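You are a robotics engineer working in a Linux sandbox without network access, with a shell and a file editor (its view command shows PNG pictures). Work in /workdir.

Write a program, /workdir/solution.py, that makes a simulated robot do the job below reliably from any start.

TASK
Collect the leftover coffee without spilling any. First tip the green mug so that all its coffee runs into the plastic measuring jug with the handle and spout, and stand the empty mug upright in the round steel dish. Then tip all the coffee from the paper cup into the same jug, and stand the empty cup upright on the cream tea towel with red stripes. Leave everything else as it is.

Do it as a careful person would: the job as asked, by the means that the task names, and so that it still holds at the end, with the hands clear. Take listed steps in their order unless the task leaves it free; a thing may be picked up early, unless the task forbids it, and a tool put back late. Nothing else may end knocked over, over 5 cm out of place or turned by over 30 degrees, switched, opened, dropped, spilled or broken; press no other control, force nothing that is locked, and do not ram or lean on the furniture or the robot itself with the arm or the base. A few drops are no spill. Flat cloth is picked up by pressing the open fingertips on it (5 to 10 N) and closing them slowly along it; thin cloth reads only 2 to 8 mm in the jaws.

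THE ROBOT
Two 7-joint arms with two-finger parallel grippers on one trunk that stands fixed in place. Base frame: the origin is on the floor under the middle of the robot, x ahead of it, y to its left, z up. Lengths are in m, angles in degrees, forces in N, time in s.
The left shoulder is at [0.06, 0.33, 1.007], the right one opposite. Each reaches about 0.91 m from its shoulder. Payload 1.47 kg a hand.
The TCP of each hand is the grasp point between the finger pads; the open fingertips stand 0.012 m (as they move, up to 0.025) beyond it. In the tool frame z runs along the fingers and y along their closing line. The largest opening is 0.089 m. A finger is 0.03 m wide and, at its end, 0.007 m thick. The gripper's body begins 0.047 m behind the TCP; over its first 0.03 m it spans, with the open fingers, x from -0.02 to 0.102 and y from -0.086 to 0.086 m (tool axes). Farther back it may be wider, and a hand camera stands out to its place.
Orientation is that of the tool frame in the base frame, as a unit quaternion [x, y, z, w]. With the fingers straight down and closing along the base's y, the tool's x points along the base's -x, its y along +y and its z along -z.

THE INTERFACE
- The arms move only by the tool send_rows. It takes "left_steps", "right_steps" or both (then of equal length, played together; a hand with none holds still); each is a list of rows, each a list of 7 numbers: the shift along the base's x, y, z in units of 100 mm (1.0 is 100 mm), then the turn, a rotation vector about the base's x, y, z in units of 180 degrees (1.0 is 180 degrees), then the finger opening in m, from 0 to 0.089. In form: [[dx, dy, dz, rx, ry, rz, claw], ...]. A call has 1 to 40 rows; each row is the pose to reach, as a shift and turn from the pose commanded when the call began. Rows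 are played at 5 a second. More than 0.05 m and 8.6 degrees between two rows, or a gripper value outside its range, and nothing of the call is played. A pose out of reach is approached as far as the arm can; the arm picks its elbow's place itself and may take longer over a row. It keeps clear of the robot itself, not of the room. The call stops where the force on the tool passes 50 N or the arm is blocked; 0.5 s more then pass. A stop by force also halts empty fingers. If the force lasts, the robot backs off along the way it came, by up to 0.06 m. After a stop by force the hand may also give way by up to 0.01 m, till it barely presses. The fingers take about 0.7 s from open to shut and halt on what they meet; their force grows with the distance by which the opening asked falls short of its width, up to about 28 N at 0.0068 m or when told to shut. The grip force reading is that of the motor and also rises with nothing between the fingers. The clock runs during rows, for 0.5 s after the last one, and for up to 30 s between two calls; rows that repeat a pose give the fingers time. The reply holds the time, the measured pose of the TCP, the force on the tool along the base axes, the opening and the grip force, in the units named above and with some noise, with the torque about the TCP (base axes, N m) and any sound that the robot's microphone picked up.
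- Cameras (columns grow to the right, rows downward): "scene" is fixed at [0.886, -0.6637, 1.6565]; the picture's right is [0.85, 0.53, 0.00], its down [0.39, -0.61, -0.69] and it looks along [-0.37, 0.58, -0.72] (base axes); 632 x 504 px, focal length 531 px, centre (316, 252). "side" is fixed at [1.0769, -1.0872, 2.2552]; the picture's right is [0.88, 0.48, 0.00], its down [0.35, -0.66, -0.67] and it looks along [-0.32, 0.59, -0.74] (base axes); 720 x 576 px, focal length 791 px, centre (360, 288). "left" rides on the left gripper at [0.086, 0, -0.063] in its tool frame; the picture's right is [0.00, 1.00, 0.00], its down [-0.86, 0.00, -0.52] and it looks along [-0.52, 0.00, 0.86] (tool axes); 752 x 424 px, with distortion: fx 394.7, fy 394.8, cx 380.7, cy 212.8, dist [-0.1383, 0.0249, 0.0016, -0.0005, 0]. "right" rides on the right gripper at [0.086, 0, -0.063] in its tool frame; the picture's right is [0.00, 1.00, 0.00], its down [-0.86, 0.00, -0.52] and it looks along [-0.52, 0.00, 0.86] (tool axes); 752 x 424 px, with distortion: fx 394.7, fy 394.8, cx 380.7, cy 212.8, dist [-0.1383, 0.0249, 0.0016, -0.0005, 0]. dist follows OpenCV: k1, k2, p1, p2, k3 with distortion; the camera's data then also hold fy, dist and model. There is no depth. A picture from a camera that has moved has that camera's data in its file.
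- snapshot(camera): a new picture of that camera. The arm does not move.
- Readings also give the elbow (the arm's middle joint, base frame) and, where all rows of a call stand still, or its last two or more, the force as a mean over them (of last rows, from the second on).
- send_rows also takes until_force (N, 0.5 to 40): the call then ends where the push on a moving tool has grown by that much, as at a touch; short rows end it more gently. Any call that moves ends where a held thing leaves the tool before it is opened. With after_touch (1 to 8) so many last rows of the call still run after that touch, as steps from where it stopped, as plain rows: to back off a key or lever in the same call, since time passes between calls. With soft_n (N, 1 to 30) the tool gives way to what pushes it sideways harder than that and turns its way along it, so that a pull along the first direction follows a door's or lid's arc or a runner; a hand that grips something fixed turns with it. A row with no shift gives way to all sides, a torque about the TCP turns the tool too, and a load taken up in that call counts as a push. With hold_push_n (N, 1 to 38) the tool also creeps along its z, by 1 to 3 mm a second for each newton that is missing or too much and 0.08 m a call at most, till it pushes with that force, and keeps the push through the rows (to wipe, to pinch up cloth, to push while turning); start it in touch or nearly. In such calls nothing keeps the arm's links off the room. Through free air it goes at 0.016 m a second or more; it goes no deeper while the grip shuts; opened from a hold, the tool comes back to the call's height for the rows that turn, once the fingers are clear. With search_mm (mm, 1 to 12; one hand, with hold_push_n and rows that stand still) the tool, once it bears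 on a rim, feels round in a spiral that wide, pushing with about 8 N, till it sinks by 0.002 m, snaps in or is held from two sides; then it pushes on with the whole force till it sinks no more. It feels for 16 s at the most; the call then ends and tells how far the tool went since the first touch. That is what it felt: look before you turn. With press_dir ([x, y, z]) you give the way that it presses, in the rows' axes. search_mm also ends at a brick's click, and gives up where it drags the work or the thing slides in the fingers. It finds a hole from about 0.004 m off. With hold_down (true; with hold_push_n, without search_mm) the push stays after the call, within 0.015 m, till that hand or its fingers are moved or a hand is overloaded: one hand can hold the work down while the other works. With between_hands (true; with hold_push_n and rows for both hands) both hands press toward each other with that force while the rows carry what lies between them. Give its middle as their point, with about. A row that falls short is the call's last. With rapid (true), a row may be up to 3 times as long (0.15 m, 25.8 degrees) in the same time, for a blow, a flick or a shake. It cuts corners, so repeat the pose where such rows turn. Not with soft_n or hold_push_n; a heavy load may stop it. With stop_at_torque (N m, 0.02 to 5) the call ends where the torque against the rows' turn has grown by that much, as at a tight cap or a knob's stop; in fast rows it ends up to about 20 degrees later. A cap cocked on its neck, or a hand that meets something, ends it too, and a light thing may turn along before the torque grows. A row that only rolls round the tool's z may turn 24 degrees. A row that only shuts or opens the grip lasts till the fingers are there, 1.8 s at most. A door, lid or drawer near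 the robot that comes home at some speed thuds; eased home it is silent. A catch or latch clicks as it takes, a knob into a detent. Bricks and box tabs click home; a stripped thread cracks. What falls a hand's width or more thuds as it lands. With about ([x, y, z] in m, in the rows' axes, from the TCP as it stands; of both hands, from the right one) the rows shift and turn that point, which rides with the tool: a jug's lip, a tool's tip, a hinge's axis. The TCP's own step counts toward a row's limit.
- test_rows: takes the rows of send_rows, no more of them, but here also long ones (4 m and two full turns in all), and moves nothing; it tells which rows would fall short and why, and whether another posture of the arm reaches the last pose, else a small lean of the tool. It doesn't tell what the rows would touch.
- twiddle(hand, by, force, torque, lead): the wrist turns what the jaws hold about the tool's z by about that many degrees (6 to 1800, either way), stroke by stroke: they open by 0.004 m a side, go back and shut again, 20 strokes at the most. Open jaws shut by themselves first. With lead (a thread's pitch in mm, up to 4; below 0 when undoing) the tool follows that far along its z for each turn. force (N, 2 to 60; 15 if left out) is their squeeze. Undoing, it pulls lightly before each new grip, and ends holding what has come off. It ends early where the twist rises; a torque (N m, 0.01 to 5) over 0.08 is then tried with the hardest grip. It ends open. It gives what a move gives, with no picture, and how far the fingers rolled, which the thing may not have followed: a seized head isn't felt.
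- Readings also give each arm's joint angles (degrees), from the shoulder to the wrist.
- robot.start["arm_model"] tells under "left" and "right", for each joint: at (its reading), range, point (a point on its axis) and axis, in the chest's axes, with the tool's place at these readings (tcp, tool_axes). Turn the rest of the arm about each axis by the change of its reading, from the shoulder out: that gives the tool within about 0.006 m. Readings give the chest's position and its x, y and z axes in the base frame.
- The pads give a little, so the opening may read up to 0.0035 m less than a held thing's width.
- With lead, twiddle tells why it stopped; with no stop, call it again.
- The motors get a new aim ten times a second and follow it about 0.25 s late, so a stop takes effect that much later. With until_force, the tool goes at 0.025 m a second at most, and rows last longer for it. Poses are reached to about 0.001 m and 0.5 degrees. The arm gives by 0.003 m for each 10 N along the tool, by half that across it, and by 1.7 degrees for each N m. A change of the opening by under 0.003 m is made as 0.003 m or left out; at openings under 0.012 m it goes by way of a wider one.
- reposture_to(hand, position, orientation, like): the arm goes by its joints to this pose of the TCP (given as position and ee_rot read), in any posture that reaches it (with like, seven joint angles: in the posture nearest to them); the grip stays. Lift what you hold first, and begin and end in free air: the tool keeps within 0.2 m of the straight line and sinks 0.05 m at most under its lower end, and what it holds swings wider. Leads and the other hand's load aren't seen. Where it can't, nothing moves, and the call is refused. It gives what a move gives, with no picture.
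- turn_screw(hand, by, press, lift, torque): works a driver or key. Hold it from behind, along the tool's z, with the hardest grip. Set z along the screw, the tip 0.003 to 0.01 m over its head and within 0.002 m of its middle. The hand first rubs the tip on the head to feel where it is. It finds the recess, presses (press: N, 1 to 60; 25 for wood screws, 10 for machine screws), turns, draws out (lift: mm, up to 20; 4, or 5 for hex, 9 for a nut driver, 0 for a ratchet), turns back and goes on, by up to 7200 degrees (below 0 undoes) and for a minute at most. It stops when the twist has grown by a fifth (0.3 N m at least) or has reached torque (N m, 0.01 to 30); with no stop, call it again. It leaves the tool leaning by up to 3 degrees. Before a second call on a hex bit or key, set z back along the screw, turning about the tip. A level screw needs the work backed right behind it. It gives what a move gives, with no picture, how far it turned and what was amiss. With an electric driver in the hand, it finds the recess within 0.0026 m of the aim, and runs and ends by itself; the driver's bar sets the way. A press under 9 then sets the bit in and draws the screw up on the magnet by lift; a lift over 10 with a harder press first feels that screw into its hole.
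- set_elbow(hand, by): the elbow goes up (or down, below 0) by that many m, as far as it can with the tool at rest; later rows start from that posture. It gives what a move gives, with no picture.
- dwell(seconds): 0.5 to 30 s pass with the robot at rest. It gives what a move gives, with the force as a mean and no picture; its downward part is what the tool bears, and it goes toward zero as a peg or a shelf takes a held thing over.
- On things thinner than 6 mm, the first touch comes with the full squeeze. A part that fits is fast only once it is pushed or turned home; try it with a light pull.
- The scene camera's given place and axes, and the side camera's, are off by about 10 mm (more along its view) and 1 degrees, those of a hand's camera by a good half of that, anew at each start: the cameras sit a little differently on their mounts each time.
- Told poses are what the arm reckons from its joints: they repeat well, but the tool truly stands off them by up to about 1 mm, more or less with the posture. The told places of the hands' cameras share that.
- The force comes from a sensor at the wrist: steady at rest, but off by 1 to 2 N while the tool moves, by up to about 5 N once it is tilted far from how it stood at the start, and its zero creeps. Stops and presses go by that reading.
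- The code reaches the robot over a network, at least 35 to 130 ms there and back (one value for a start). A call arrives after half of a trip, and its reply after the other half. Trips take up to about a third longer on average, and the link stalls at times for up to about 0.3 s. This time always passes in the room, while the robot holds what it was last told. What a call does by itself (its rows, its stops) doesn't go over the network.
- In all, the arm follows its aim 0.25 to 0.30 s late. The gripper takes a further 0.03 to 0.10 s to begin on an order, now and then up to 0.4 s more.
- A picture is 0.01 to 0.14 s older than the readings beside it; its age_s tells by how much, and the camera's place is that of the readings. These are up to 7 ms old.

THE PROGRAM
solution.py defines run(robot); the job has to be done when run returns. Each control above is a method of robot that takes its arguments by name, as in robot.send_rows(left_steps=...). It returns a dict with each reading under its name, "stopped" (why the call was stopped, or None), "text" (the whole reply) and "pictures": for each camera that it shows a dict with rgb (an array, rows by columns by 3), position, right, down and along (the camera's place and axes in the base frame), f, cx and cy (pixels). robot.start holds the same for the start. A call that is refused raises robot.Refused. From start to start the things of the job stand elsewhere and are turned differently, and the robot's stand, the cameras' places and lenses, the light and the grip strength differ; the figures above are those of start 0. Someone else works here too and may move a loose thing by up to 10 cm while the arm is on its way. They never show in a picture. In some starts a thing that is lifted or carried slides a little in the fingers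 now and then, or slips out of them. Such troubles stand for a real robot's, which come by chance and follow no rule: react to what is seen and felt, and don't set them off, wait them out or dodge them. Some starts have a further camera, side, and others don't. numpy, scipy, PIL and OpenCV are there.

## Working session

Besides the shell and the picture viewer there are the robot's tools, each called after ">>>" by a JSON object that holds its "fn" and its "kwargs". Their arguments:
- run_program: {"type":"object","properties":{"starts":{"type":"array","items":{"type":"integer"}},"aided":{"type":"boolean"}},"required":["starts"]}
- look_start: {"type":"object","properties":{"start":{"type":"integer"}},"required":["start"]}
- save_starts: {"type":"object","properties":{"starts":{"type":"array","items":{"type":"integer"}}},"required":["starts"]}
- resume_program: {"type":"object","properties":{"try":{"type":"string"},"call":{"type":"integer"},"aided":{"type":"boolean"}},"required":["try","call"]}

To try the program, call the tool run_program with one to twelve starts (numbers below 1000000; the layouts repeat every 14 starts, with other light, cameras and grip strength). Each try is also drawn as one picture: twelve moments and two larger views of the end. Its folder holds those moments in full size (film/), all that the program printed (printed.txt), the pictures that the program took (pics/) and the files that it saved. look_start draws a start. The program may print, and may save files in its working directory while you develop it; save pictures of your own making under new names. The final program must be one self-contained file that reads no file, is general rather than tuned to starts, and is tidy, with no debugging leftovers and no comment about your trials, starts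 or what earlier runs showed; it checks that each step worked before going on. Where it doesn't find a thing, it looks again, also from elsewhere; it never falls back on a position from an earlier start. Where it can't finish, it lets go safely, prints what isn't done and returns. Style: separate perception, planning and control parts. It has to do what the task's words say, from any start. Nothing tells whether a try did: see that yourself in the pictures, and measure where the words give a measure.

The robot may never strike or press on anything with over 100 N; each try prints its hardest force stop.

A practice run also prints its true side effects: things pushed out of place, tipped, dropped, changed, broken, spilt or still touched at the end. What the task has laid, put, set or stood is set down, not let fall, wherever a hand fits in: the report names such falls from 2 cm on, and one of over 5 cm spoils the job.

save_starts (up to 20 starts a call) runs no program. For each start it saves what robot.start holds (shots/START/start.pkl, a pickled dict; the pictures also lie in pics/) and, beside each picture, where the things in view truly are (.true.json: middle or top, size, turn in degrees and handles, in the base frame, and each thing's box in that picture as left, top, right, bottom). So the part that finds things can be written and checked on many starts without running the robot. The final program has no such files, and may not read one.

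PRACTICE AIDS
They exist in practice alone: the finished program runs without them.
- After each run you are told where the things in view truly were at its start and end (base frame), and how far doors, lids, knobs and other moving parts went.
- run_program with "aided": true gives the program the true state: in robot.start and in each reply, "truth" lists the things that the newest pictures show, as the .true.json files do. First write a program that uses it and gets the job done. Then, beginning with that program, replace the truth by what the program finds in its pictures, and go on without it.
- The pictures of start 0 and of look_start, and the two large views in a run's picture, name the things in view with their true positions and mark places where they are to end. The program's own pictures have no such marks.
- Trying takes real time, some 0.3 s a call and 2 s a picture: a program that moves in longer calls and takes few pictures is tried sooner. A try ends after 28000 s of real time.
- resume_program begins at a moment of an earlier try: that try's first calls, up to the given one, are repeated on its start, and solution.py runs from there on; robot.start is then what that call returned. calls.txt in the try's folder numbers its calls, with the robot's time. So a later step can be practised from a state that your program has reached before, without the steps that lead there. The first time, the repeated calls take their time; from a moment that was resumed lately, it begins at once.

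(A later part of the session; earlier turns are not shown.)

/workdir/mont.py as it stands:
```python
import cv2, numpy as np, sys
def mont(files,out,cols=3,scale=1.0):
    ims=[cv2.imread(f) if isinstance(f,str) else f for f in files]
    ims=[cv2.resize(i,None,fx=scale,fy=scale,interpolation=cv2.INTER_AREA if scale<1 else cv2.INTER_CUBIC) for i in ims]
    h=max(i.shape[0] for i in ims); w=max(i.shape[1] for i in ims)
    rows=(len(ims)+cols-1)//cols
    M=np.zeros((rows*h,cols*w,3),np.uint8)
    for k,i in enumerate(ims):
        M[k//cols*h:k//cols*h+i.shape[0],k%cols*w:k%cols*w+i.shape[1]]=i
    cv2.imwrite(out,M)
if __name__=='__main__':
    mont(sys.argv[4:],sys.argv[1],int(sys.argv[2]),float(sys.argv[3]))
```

View /workdir/v/a.png

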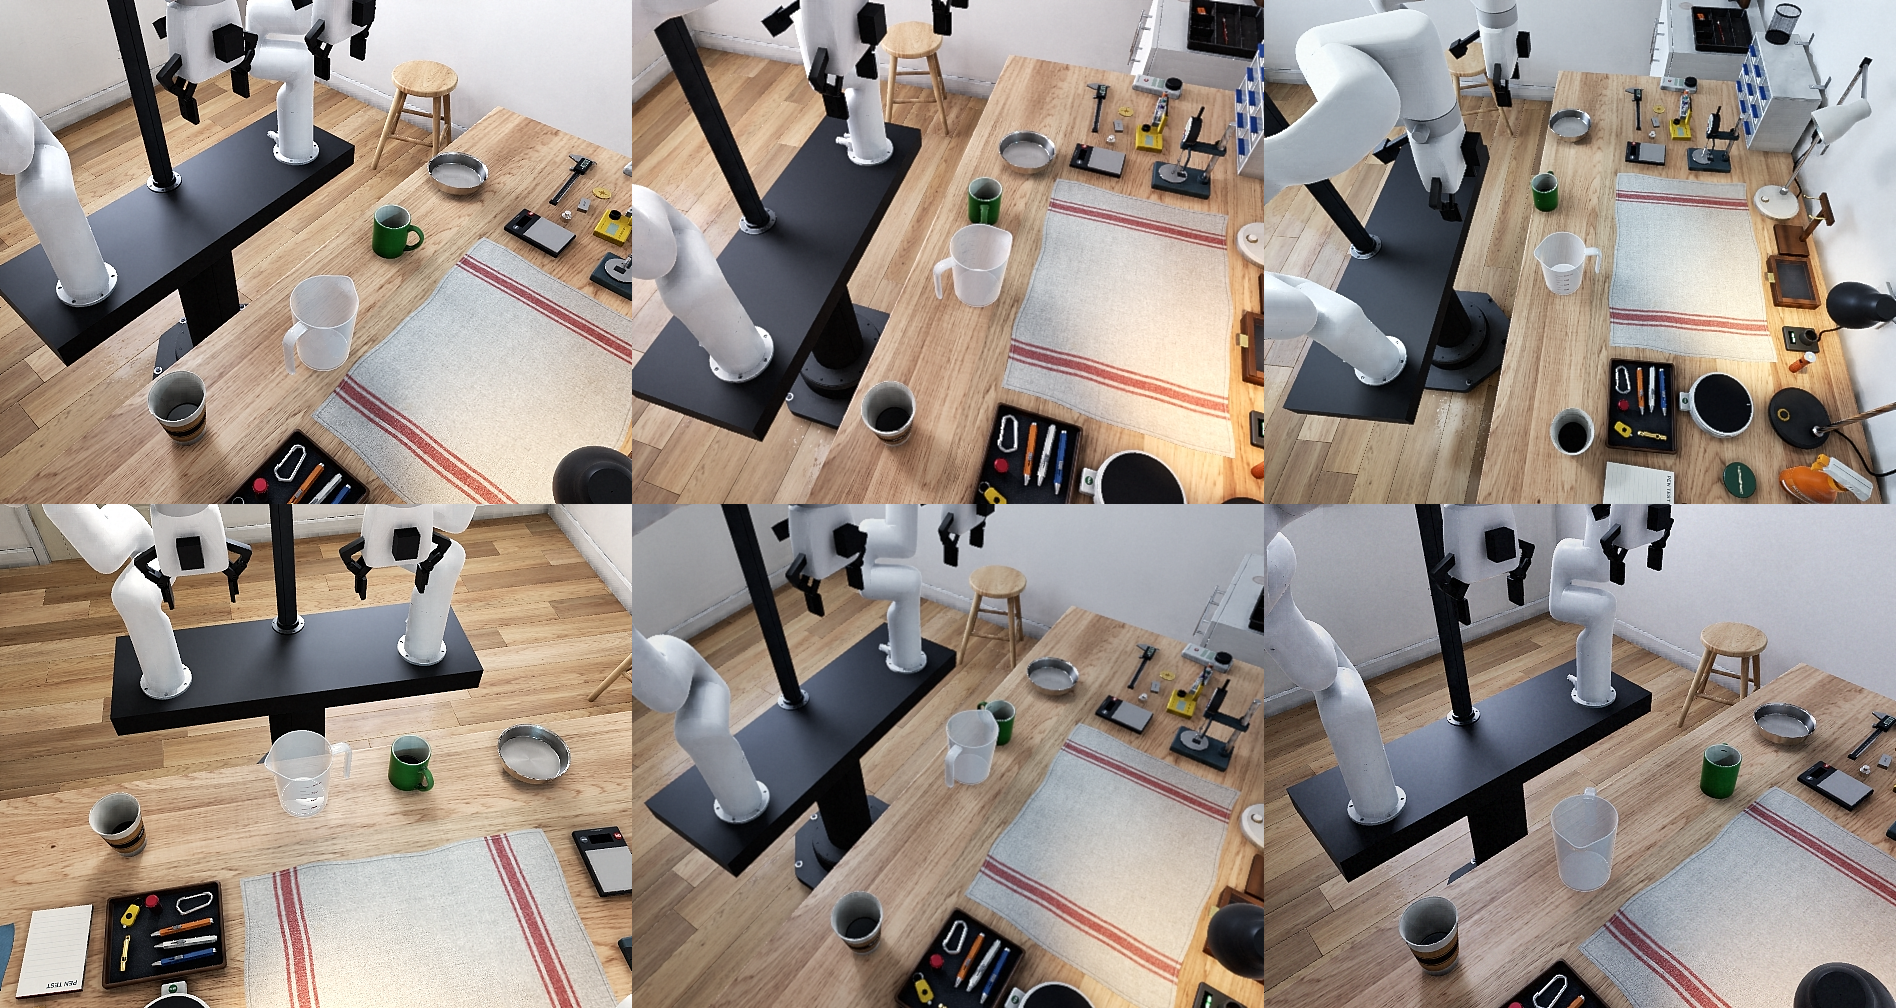

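View /workdir/v/b.png

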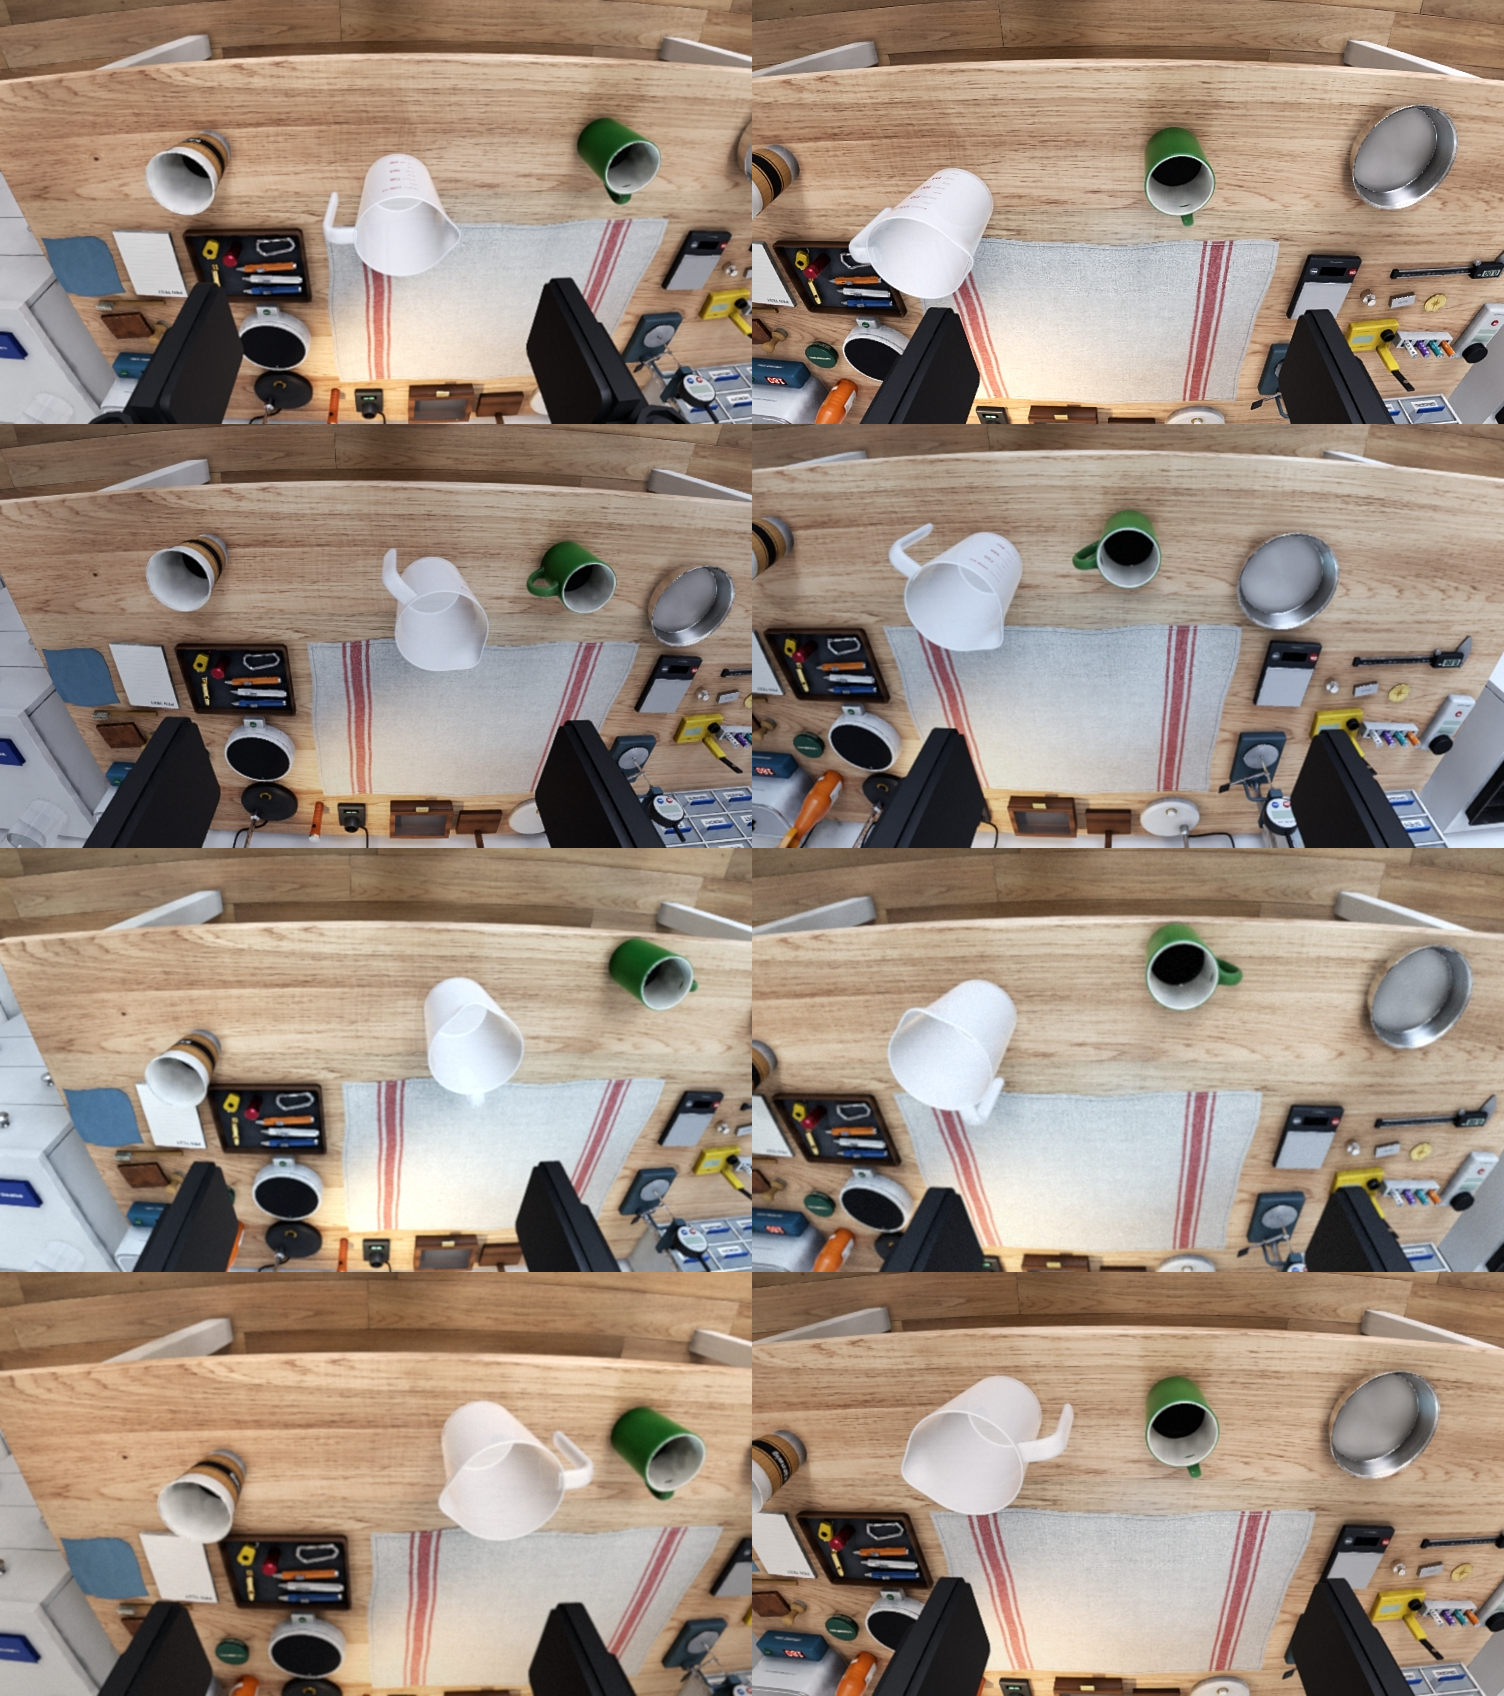

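```bash
cd /workdir; cat > kin.py <<'E'
import numpy as np, pickle
from scipy.spatial.transform import Rotation as Rot
def rot(ax,a):
    x,y,z=ax; K=np.array([[0,-z,y],[z,0,-x],[-y,x,0]]); return np.eye(3)+np.sin(a)*K+(1-np.cos(a))*K@K
class Arm:
    def __init__(s,start,side):
        m=start['arm_model'][side]; c=np.array(start['chest position']); A=np.array(start['chest axes']).T
        s.q0=np.radians(m['at']); s.lim=np.radians(m['range'])
        s.pt=np.array(m['point'])@A.T+c; s.ax=np.array(m['axis'])@A.T; s.ax/=np.linalg.norm(s.ax,axis=1)[:,None]
        s.tcp=A@np.array(m['tcp'])+c; s.R=Rot.from_matrix(A@np.array(m['tool_axes']).T).as_matrix()
    def fk(s,q):
        R=np.eye(3); t=np.zeros(3); P=[];X=[]
        for i in range(7):
            P.append(R@s.pt[i]+t); X.append(R@s.ax[i])
            r=rot(s.ax[i],q[i]-s.q0[i]); t=t+R@(s.pt[i]-r@s.pt[i]); R=R@r
        return R@s.tcp+t, R@s.R, np.array(P), np.array(X)
    def ik(s,p,R,q,it=60,pref=None,k=0.0):
        q=q.copy()
        for _ in range(it):
            pp,RR,P,X=s.fk(q)
            e=np.r_[p-pp,0.3*Rot.from_matrix(R@RR.T).as_rotvec()]
            J=np.r_[np.cross(X,pp-P).T,0.3*X.T]
            Ji=J.T@np.linalg.inv(J@J.T+1e-4*np.eye(6))
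            dq=Ji@e
            if pref is not None: dq+=(np.eye(7)-Ji@J)@(k*(pref-q))
            m=np.abs(dq).max()
            if m>0.3: dq*=0.3/m
            q=np.clip(q+dq,s.lim[:,0],s.lim[:,1])
            if m<1e-4: break
        return q,np.linalg.norm(e)
def tool(yaw,pitch,camtop):
    y,p=np.radians([yaw,pitch]); f=np.array([np.cos(y),np.sin(y),0]); u=np.array([0,0,1.])
    z=f*np.cos(p)-u*np.sin(p); x=(f*np.sin(p)+u*np.cos(p))*(1 if camtop else -1)
    return np.c_[x,np.cross(z,x),z]
if __name__=='__main__':
    np.set_printoptions(precision=3,suppress=True,linewidth=150)
    for s in range(6):
        d=pickle.load(open(f'shots/{s}/start.pkl','rb')); print(d['left_joint angles'],d['right_joint angles'])
    for side in('left','right'):
        a=Arm(d,side); p,R,P,X=a.fk(np.zeros(7)); print(p,R,P,X,sep='\n')
E
python3 kin.py
python3 - <<'E'
import cv2
from mont import mont
ims=[]
for f,b in [('shots/4/pics/000_scene.png',(80,0,260,130)),('shots/0/pics/000_side.png',(160,20,400,200)),('shots/6/pics/000_scene.png',(130,0,430,150)),('shots/3/pics/000_scene.png',(60,30,260,240))]:
    i=cv2.imread('/workdir/'+f)[b[1]:b[3],b[0]:b[2]]; ims.append(cv2.resize(i,None,fx=3,fy=3,interpolation=cv2.INTER_CUBIC))
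mont(ims,'/workdir/v/a.png',2)
E
```

```text
[72.1, -30.2, -28.5, 104.6, -14.2, 102.2, -136.0] [45.5, -17.8, -3.2, 81.2, -1.1, 116.5, -138.0]
[59.7, -17.3, -20.2, 96.5, -6.0, 99.7, -140.7] [63.5, -17.8, -23.8, 89.1, -7.2, 107.2, -141.2]
[54.0, -18.4, -17.8, 85.8, -5.9, 111.6, -145.1] [51.0, -15.4, -6.2, 79.1, -1.8, 116.1, -135.8]
[70.5, -22.2, -27.9, 94.6, -10.4, 105.0, -138.3] [69.9, -22.7, -27.5, 86.5, -11.2, 113.4, -140.2]
[49.0, -16.1, -12.0, 97.4, -3.4, 98.4, -143.0] [65.8, -28.2, -24.8, 103.6, -11.7, 102.2, -138.8]
[62.1, -24.4, -22.6, 93.0, -9.7, 109.5, -141.9] [46.2, -19.2, -3.5, 84.0, -1.4, 115.1, -137.6]
[-0.041  0.33   1.889]
[[-1. -0. -0.]
 [ 0. -1.  0.]
 [-0.  0.  1.]]
[[ 0.06   0.33   1.007]
 [ 0.06   0.33   1.007]
 [ 0.06   0.33   1.3  ]
 [ 0.113  0.33   1.3  ]
 [ 0.035  0.33   1.643]
 [ 0.035  0.33   1.643]
 [-0.041  0.33   1.74 ]]
[[ 0.  0. -1.]
 [ 0.  1.  0.]
 [ 0.  0. -1.]
 [ 0.  1. -0.]
 [ 0. -0. -1.]
 [ 0.  1.  0.]
 [ 0. -0. -1.]]
[-0.041 -0.33   1.89 ]
[[-1. -0.  0.]
 [ 0. -1. -0.]
 [ 0. -0.  1.]]
[[ 0.06  -0.33   1.007]
 [ 0.06  -0.33   1.007]
 [ 0.06  -0.33   1.3  ]
 [ 0.112 -0.33   1.3  ]
 [ 0.035 -0.33   1.643]
 [ 0.035 -0.33   1.643]
 [-0.041 -0.33   1.74 ]]
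[[ 0.  0.  1.]
 [ 0.  1.  0.]
 [ 0.  0.  1.]
 [ 0.  1.  0.]
 [-0. -0.  1.]
 [ 0.  1.  0.]
 [ 0. -0.  1.]]
```

View /workdir/v/a.png

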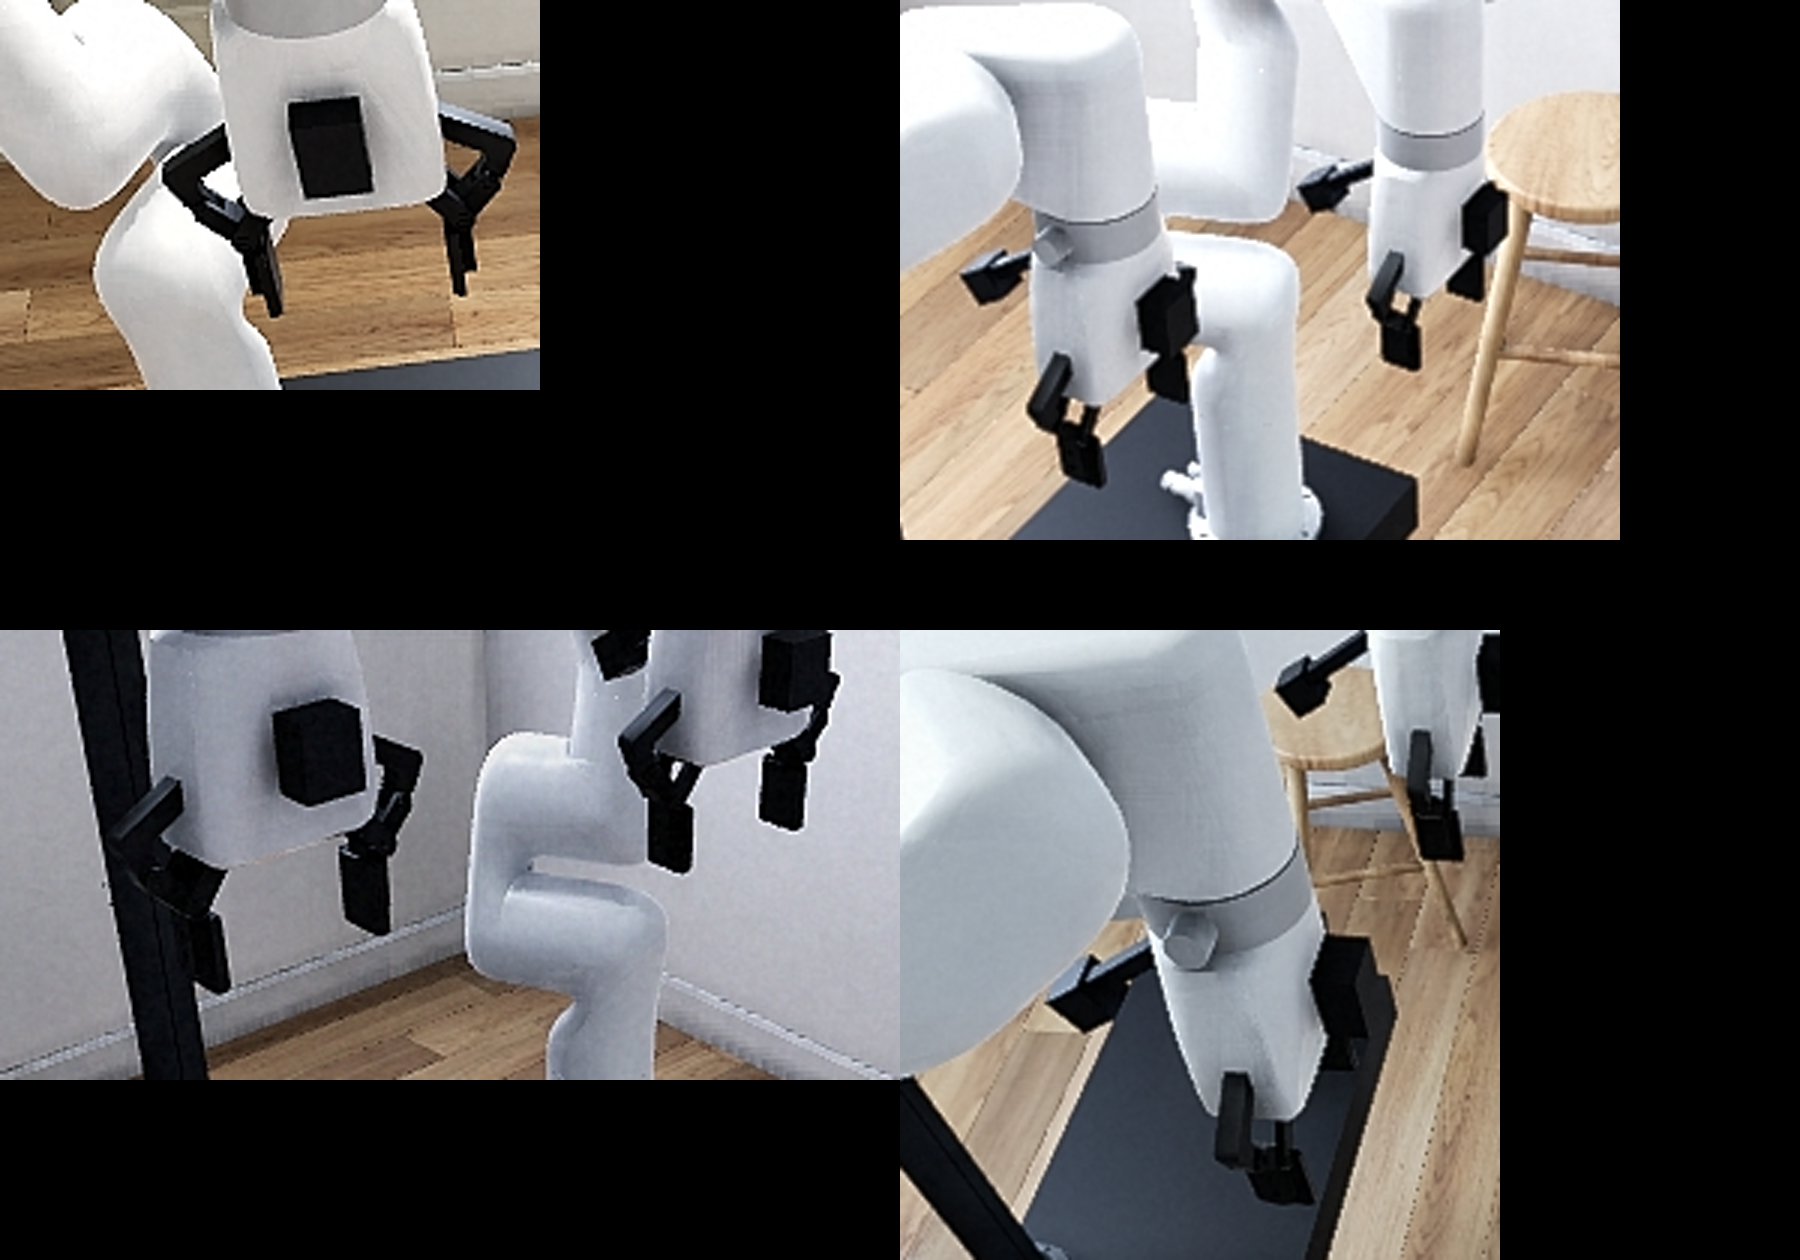

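```bash
cd /workdir; cat > base.py <<'E'
import numpy as np, pickle, cv2
from scipy.spatial.transform import Rotation as Rot
np.set_printoptions(precision=4,suppress=True,linewidth=160)
def tool(yaw,pitch,camtop):
    y,p=np.radians([yaw,pitch]); f=np.array([np.cos(y),np.sin(y),0]); u=np.array([0,0,1.])
    z=f*np.cos(p)-u*np.sin(p); x=(f*np.sin(p)+u*np.cos(p))*(1 if camtop else -1)
    return np.c_[x,np.cross(z,x),z]
class H:
    def __init__(s,robot,side):
        s.r=robot; s.side=side; s.last=robot.start
        s.p=np.array(robot.start[side+'_position']); s.R=Rot.from_quat(robot.start[side+'_ee_rot']).as_matrix(); s.w=min(0.089,robot.start[side+'_width']+0.0003)
    def path(s,poses,w=None,**kw):
        if w is not None: s.w=w
        for i in range(0,len(poses),40):
            ch=poses[i:i+40]
            rows=[[*map(float,(p-s.p)*10),*map(float,Rot.from_matrix(R@s.R.T).as_rotvec()/np.pi),s.w] for p,R in ch]
            r=s.r.send_rows(**{s.side+'_steps':rows},**kw); s.last=r
            s.p,s.R=ch[-1]
            p=np.array(r[s.side+'_position']); R=Rot.from_quat(r[s.side+'_ee_rot']).as_matrix()
            print(s.side,'t',r['clock'],'p',p,'err',round(np.linalg.norm(p-s.p)*1000,1),round(np.degrees(Rot.from_matrix(R@s.R.T).magnitude()),2),'q',r[s.side+'_joint angles'],'F',r[s.side+'_force'],'T',r[s.side+'_wrist_torque'],'w',r[s.side+'_width'],r[s.side+'_gripper_force'],r['stopped'],list(r.get('pictures',{})))
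            if r['stopped']:
                print(r['text']); s.p,s.R=p,R; break
        return r
    def line(s,p,R,v=0.035,a=7,p0=None,R0=None):
        p0=s.p if p0 is None else p0; R0=s.R if R0 is None else R0
        rv=Rot.from_matrix(R@R0.T).as_rotvec(); p=np.array(p)
        n=max(1,int(np.ceil(max(np.linalg.norm(p-p0)/v,np.degrees(np.linalg.norm(rv))/a))))
        return [(p0+(p-p0)*k/n,Rot.from_rotvec(rv*k/n).as_matrix()@R0) for k in range(1,n+1)]
    def go(s,p,R=None,v=0.035,a=7,w=None,**kw):
        return s.path(s.line(p,s.R if R is None else R,v,a),w,**kw)
    def grip(s,w,n=4): return s.path([(s.p,s.R)]*n,w)
SH=[]
def snap(robot,cam):
    r=robot.snapshot(camera=cam); SH.append((cam,r)); return r
def save(name='shots.pkl'): pickle.dump(SH,open(name,'wb'))
E
cat base.py > solution.py; cat >> solution.py <<'E'
def run(robot):
    T={t['name']:t for t in robot.start['truth']}
    L=H(robot,'left'); R=H(robot,'right')
    SH.append(('start',robot.start))
    def view(h,target,yaw,down,dist):
        Rm=tool(yaw,down+31.1,False)
        along=Rm@np.array([-0.517,0,0.856]); c=np.array(target)-along*dist
        r=h.go(c-Rm@np.array([0.086,0,-0.063]),Rm); robot.dwell(seconds=0.5); snap(robot,h.side)
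        return r
    m=np.array(T['mug']['centre']); j=np.array(T['measuring jug']['centre']); c=np.array(T['paper cup']['centre']); d=np.array(T['parts dish']['top'])
    r=R.go([0.35,-0.4,1.15]); print(r['text'])
    for yaw,down,dist in[(0,85,0.28),(30,60,0.27),(60,35,0.28),(90,20,0.28),(90,50,0.3),(0,85,0.33)]: view(R,c,yaw,down,dist)
    for yaw,down,dist in[(0,88,0.32),(-40,60,0.3),(-30,35,0.3),(-40,70,0.35)]: view(L,m,yaw,down,dist)
    for yaw,down,dist in[(-40,85,0.3),(-40,55,0.32),(-20,70,0.38)]: view(L,d,yaw,down,dist)
    L.go([0.35,0.4,1.15])
    for yaw,down,dist in[(30,88,0.36),(60,65,0.33),(90,35,0.33),(40,45,0.35),(30,70,0.4)]: view(R,j,yaw,down,dist)
    save()
E
```

```text
(no output)
```

>>> {"fn": "run_program", "kwargs": {"starts": [3], "aided": true}}

```text
start 3: the program ran to its end; ended at 59 s after 56 calls; force stops 0; side effects: none; picture: runs/002_start3/film.png
truly, at the start (base frame, m): mug middle [0.414, 0.223, 0.807], turned 82.0 degrees; measuring jug middle [0.509, -0.059, 0.832], turned 11.0 degrees; parts dish top [0.453, 0.541, 0.774], turned 60.0 degrees; paper cup middle [0.561, -0.473, 0.816], turned -67.0 degrees; striped linen tea towel middle [0.841, 0.05, 0.761], its own corners [[0.631, 0.355, 0.761], [0.634, -0.245, 0.761], [1.057, -0.248, 0.761], [1.053, 0.351, 0.762]], 100% lying open
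truly, at the end (base frame, m): mug middle [0.414, 0.223, 0.807], turned 82.0 degrees; measuring jug middle [0.509, -0.059, 0.832], turned 11.0 degrees; parts dish top [0.453, 0.541, 0.774], turned 60.0 degrees; paper cup middle [0.561, -0.473, 0.816], turned -67.0 degrees; striped linen tea towel middle [0.841, 0.05, 0.761], its own corners [[0.631, 0.355, 0.761], [0.634, -0.245, 0.761], [1.057, -0.248, 0.761], [1.053, 0.351, 0.762]], 100% lying open; capsule cap middle [0.67, -0.397, 0.802], turned -90.0 degrees
truly, parts that move: fob light button slides from 0 (shut) to 2 (open) mm: -0 at the start, -0 to -0 on the way, -0 at the end; orange pen thumb slider slides from 0 (shut) to 8 (open) mm: 0 at the start, 0 to 0 on the way, 0 at the end; carabiner gate turns from 0 (shut) to 32 (open) degrees: -0 at the start, -0 to -0 on the way, -0 at the end; white pen thumb slider slides from 0 (shut) to 8 (open) mm: 0 at the start, 0 to 0 on the way, 0 at the end; tare key slides from 0 (shut) to 2 (open) mm: -0 at the start, -0 to -0 on the way, -0 at the end; scale power key slides from 0 (shut) to 2 (open) mm: -0 at the start, -0 to -0 on the way, -0 at the end
 [ 0.5282 -0.4365  1.0664] err 155.2 77.0 q [125.4, -73.3, -58.4, 95.9, -92.5, 143.9, -168.7] F [0.0, -0.3, 0.2] T [0.05, 0.01, -0.01] w 0.0889 0.2 None []
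right t 17.8 p [ 0.5372 -0.3929  1.0912] err 100.3 36.41 q [164.1, -62.3, -85.1, 38.0, -98.3, 160.6, -157.8] F [-0.3, 0.2, -0.1] T [-0.03, -0.01, 0.04] w 0.0889 0.1 None []
left t 20.9 p [0.4475 0.2241 1.03  ] err 1.2 0.42 q [52.0, 13.6, -46.2, 93.5, 12.6, 106.5, -175.5] F [0.0, -0.1, -0.4] T [0.01, 0.06, 0.0] w 0.0889 0.0 None []
left t 26.1 p [0.3642 0.2649 1.0019] err 0.4 0.4 q [-94.3, 60.1, 130.6, 136.5, -41.2, 92.7, -165.6] F [0.1, 0.3, -0.1] T [-0.06, 0.02, 0.0] w 0.0889 0.1 None []
left t 28.9 p [0.291  0.2937 0.9558] err 0.5 0.33 q [-128.9, 99.2, 141.1, 171.2, -46.6, 83.0, -165.3] F [0.9, -0.3, 0.4] T [0.06, 0.14, -0.01] w 0.0889 0.0 None []
left t 32.7 p [0.3777 0.2538 1.0579] err 0.5 0.27 q [-78.8, 51.8, 126.2, 117.7, -36.7, 108.1, -164.3] F [-0.4, 0.1, -0.4] T [-0.01, -0.04, 0.0] w 0.0889 0.1 None []
left t 36.9 p [0.4506 0.4669 0.9953] err 64.8 3.18 q [-60.5, 94.8, 132.1, 103.2, -82.3, 154.9, -175.2] F [-0.4, 0.1, -0.3] T [0.0, -0.03, -0.02] w 0.0889 0.1 None []
left t 38.9 p [0.4381 0.4773 0.9957] err 137.3 22.61 q [-62.8, 99.0, 136.5, 107.0, -82.5, 155.6, -175.1] F [-0.3, 0.2, -0.8] T [0.0, 0.0, 0.0] w 0.0889 0.1 None []
left t 41.5 p [0.455  0.438  1.0696] err 136.2 22.67 q [-50.3, 77.0, 125.0, 75.6, -66.4, 158.9, -153.5] F [-0.2, 0.1, -0.3] T [0.0, 0.0, 0.0] w 0.0889 0.1 None []
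left t 44.5 p [0.4069 0.2771 1.167 ] err 136.5 22.55 q [-35.2, 60.5, 119.7, 65.9, -37.5, 153.9, -128.5] F [0.0, -0.2, -1.0] T [0.07, 0.09, -0.02] w 0.0889 0.1 None []
right t 45.7 p [ 0.5262 -0.3026  1.0997] err 259.7 45.13 q [175.3, -61.5, -85.0, 35.5, -95.4, 163.0, -153.0] F [-0.3, -0.2, -0.3] T [0.01, -0.01, 0.01] w 0.0889 0.1 None []
right t 48.9 p [ 0.4688 -0.3709  1.0634] err 259.5 44.77 q [125.1, -75.9, -52.1, 105.5, -77.1, 144.8, -147.4] F [0.0, -0.1, 0.3] T [0.05, 0.01, 0.01] w 0.0889 0.0 None []
right t 51.7 p [ 0.4868 -0.4399  1.0267] err 217.6 59.91 q [114.4, -98.3, -41.1, 115.1, -88.7, 138.8, -175.5] F [-0.2, 0.2, 0.3] T [-0.03, -0.02, 0.0] w 0.0889 0.0 None []
right t 55.1 p [ 0.3731 -0.3697  1.0676] err 217.9 60.22 q [114.6, -79.5, -44.5, 114.2, -54.5, 143.0, -102.3] F [-0.3, 0.1, -0.2] T [-0.01, -0.03, 0.01] w 0.0889 0.1 None []
right t 57.9 p [ 0.4315 -0.3052  1.1586] err 216.9 60.0 q [150.3, -52.7, -75.2, 61.4, -49.9, 160.6, -106.5] F [-0.3, -0.2, 0.4] T [0.05, -0.05, 0.03] w 0.0889 0.1 None []
```

```bash
cd /workdir; ls runs/002_start3 runs/002_start3/*/ ; cat runs/002_start3/printed.txt | cut -c1-220; cat runs/002_start3/calls.txt | head
```

```text
runs/002_start3:
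calls.txt
film
film.png
pics
printed.txt
shots.pkl
solution.py

runs/002_start3/film/:
00_0s.png
01_6s.png
02_11s.png
03_18s.png
04_26s.png
05_33s.png
06_33s.png
07_38s.png
08_45s.png
09_50s.png
10_55s.png
11_59s.png

runs/002_start3/pics/:
000_left.json
000_left.png
000_right.json
000_right.png
000_scene.json
000_scene.png
000_side.json
000_side.png
005_right.json
005_right.png
008_right.json
008_right.png
012_right.json
012_right.png
015_right.json
015_right.png
018_right.json
018_right.png
022_right.json
022_right.png
025_left.json
025_left.png
029_left.json
029_left.png
032_left.json
032_left.png
036_left.json
036_left.png
040_left.json
040_left.png
043_left.json
043_left.png
046_left.json
046_left.png
051_right.json
051_right.png
055_right.json
055_right.png
058_right.json
058_right.png
062_right.json
062_right.png
065_right.json
065_right.png
right t 2.0 p [ 0.3497 -0.3999  1.1493] err 0.8 0.26 q [60.1, -50.9, -37.4, 113.4, -29.7, 108.4, -155.9] F [0.4, 0.2, 0.1] T [-0.03, 0.06, 0.0] w 0.0889 0.0 None []
clock: 2.0
left_position: [0.3588, 0.155, 1.2111]
left_ee_rot: [0.0, 1.0, -0.001, -0.001]
left_force: [0.1, 0.6, 0.4]
left_wrist_torque: [-0.08, 0.04, 0.01]
left_width: 0.0889
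left_gripper_force: 0.0
left_joint angles: [70.5, -22.2, -27.9, 94.6, -10.4, 105.0, -138.3]
left_elbow: [0.0611, 0.402, 1.2961]
right_position: [0.3497, -0.3999, 1.1493]
right_ee_rot: [0.0, 1.0, 0.001, 0.0]
right_force: [0.4, 0.2, 0.1]
right_wrist_torque: [-0.03, 0.06, 0.0]
right_width: 0.0889
right_gripper_force: 0.0
right_joint angles: [60.1, -50.9, -37.4, 113.4, -29.7, 108.4, -155.9]
right_elbow: [-0.0129, -0.5199, 1.224]
right joints allow a turn about the tool's z of: [360.0, -70.0]
chest position: [0.0, -0.0, 1.007]
chest axes: [[1.0, 0.0, 0.0], [0.0, 1.0, -0.0001], [0.0, 0.0001, 1.0]]
right t 4.4 p [ 0.586  -0.4738  1.0006] err 0.8 0.42 q [142.8, -56.7, -112.2, 44.8, -48.9, 125.5, -174.5] F [-0.4, -0.7, 0.6] T [0.06, -0.08, -0.03] w 0.0889 0.0 None []
right t 7.6 p [ 0.5284 -0.4946  0.9865] err 11.7 6.74 q [113.7, -93.7, -50.6, 95.7, -87.9, 134.6, -175.4] F [0.1, 0.0, 0.3] T [0.0, 0.01, 0.0] w 0.0889 0.0 None []
right t 9.6 p [ 0.5285 -0.4942  0.9863] err 97.9 45.14 q [113.8, -93.6, -50.7, 95.6, -87.9, 134.6, -175.4] F [0.2, 0.1, 0.1] T [-0.02, 0.03, 0.0] w 0.0889 0.0 None []
right t 11.6 p [ 0.5285 -0.4942  0.9863] err 155.8 76.89 q [113.8, -93.6, -50.7, 95.6, -87.9, 134.6, -175.4] F [0.4, -0.1, 0.2] T [0.03, 0.06, 0.0] w 0.0889 0.1 None []
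right t 14.4 p [ 0.5282 -0.4365  1.0664] err 155.2 77.0 q [125.4, -73.3, -58.4, 95.9, -92.5, 143.9, -168.7] F [0.0, -0.3, 0.2] T [0.05, 0.01, -0.01] w 0.0889 0.2 None []
right t 17.8 p [ 0.5372 -0.3929  1.0912] err 100.3 36.41 q [164.1, -62.3, -85.1, 38.0, -98.3, 160.6, -157.8] F [-0.3, 0.2, -0.1] T [-0.03, -0.01, 0.04] w 0.0889 0.1 None []
left t 20.9 p [0.4475 0.2241 1.03  ] err 1.2 0.42 q [52.0, 13.6, -46.2, 93.5, 12.6, 106.5, -175.5] F [0.0, -0.1, -0.4] T [0.01, 0.06, 0.0] w 0.0889 0.0 None []
left t 26.1 p [0.3642 0.2649 1.0019] err 0.4 0.4 q [-94.3, 60.1, 130.6, 136.5, -41.2, 92.7, -165.6] F [0.1, 0.3, -0.1] T [-0.06, 0.02, 0.0] w 0.0889 0.1 None []
left t 28.9 p [0.291  0.2937 0.9558] err 0.5 0.33 q [-128.9, 99.2, 141.1, 171.2, -46.6, 83.0, -165.3] F [0.9, -0.3, 0.4] T [0.06, 0.14, -0.01] w 0.0889 0.0 None []
left t 32.7 p [0.3777 0.2538 1.0579] err 0.5 0.27 q [-78.8, 51.8, 126.2, 117.7, -36.7, 108.1, -164.3] F [-0.4, 0.1, -0.4] T [-0.01, -0.04, 0.0] w 0.0889 0.1 None []
left t 36.9 p [0.4506 0.4669 0.9953] err 64.8 3.18 q [-60.5, 94.8, 132.1, 103.2, -82.3, 154.9, -175.2] F [-0.4, 0.1, -0.3] T [0.0, -0.03, -0.02] w 0.0889 0.1 None []
left t 38.9 p [0.4381 0.4773 0.9957] err 137.3 22.61 q [-62.8, 99.0, 136.5, 107.0, -82.5, 155.6, -175.1] F [-0.3, 0.2, -0.8] T [0.0, 0.0, 0.0] w 0.0889 0.1 None []
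left t 41.5 p [0.455  0.438  1.0696] err 136.2 22.67 q [-50.3, 77.0, 125.0, 75.6, -66.4, 158.9, -153.5] F [-0.2, 0.1, -0.3] T [0.0, 0.0, 0.0] w 0.0889 0.1 None []
left t 44.5 p [0.4069 0.2771 1.167 ] err 136.5 22.55 q [-35.2, 60.5, 119.7, 65.9, -37.5, 153.9, -128.5] F [0.0, -0.2, -1.0] T [0.07, 0.09, -0.02] w 0.0889 0.1 None []
right t 45.7 p [ 0.5262 -0.3026  1.0997] err 259.7 45.13 q [175.3, -61.5, -85.0, 35.5, -95.4, 163.0, -153.0] F [-0.3, -0.2, -0.3] T [0.01, -0.01, 0.01] w 0.0889 0.1 None []
right t 48.9 p [ 0.4688 -0.3709  1.0634] err 259.5 44.77 q [125.1, -75.9, -52.1, 105.5, -77.1, 144.8, -147.4] F [0.0, -0.1, 0.3] T [0.05, 0.01, 0.01] w 0.0889 0.0 None []
right t 51.7 p [ 0.4868 -0.4399  1.0267] err 217.6 59.91 q [114.4, -98.3, -41.1, 115.1, -88.7, 138.8, -175.5] F [-0.2, 0.2, 0.3] T [-0.03, -0.02, 0.0] w 0.0889 0.0 None []
right t 55.1 p [ 0.3731 -0.3697  1.0676] err 217.9 60.22 q [114.6, -79.5, -44.5, 114.2, -54.5, 143.0, -102.3] F [-0.3, 0.1, -0.2] T [-0.01, -0.03, 0.01] w 0.0889 0.1 None []
right t 57.9 p [ 0.4315 -0.3052  1.1586] err 216.9 60.0 q [150.3, -52.7, -75.2, 61.4, -49.9, 160.6, -106.5] F [-0.3, -0.2, 0.4] T [0.05, -0.05, 0.03] w 0.0889 0.1 None []
1 2.0 s send_rows
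2 4.4 s send_rows
3 5.5 s dwell
4 5.6 s snapshot
5 7.6 s send_rows
6 8.7 s dwell
7 8.8 s snapshot
8 9.6 s send_rows
9 10.7 s dwell
10 10.8 s snapshot
```

View /workdir/runs/002_start3/film.png

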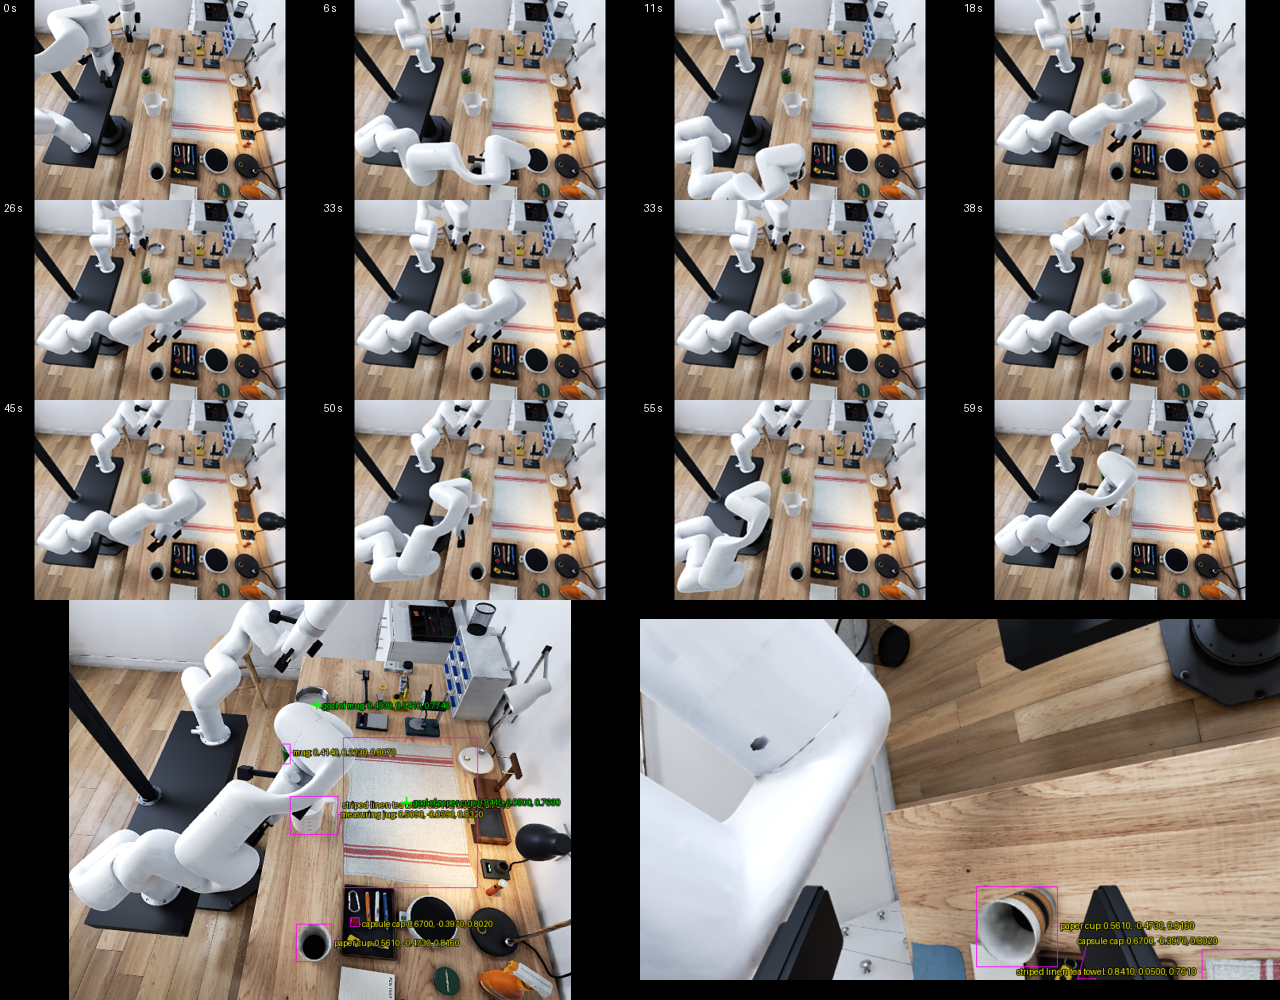

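```bash
cd /workdir; python3 mont.py v/a.png 2 1.2 runs/002_start3/pics/{005_right,008_right,025_left,029_left,032_left,040_left}.png
python3 - <<'E'
from kin import *
from base import tool
np.set_printoptions(precision=1,suppress=True,linewidth=150)
d=pickle.load(open('shots/3/start.pkl','rb'))
a=Arm(d,'right'); q=a.q0.copy()
p0,R0,_,_=a.fk(q); p1=np.array([0.35,-0.4,1.15])
for k in np.linspace(0,1,30): q,e=a.ik(p0+(p1-p0)*k,R0,q)
print(np.degrees(q),e)
a=Arm(d,'left'); q=a.q0.copy()
p0,R0,_,_=a.fk(q); p1=np.array([0.4475,0.2241,1.03]); R1=tool(0,119.1,False); rv=Rot.from_matrix(R1@R0.T).as_rotvec()
for k in np.linspace(0,1,30): q,e=a.ik(p0+(p1-p0)*k,Rot.from_rotvec(rv*k).as_matrix()@R0,q)
print(np.degrees(q),e)
E
```

```text
[  60.3  -50.9  -37.4  113.2  -29.9  108.5 -155.7] 2.042507437525786e-07
[  52.3   13.3  -46.2   93.7   12.1  106.2 -175. ] 0.0014384667711967673
```

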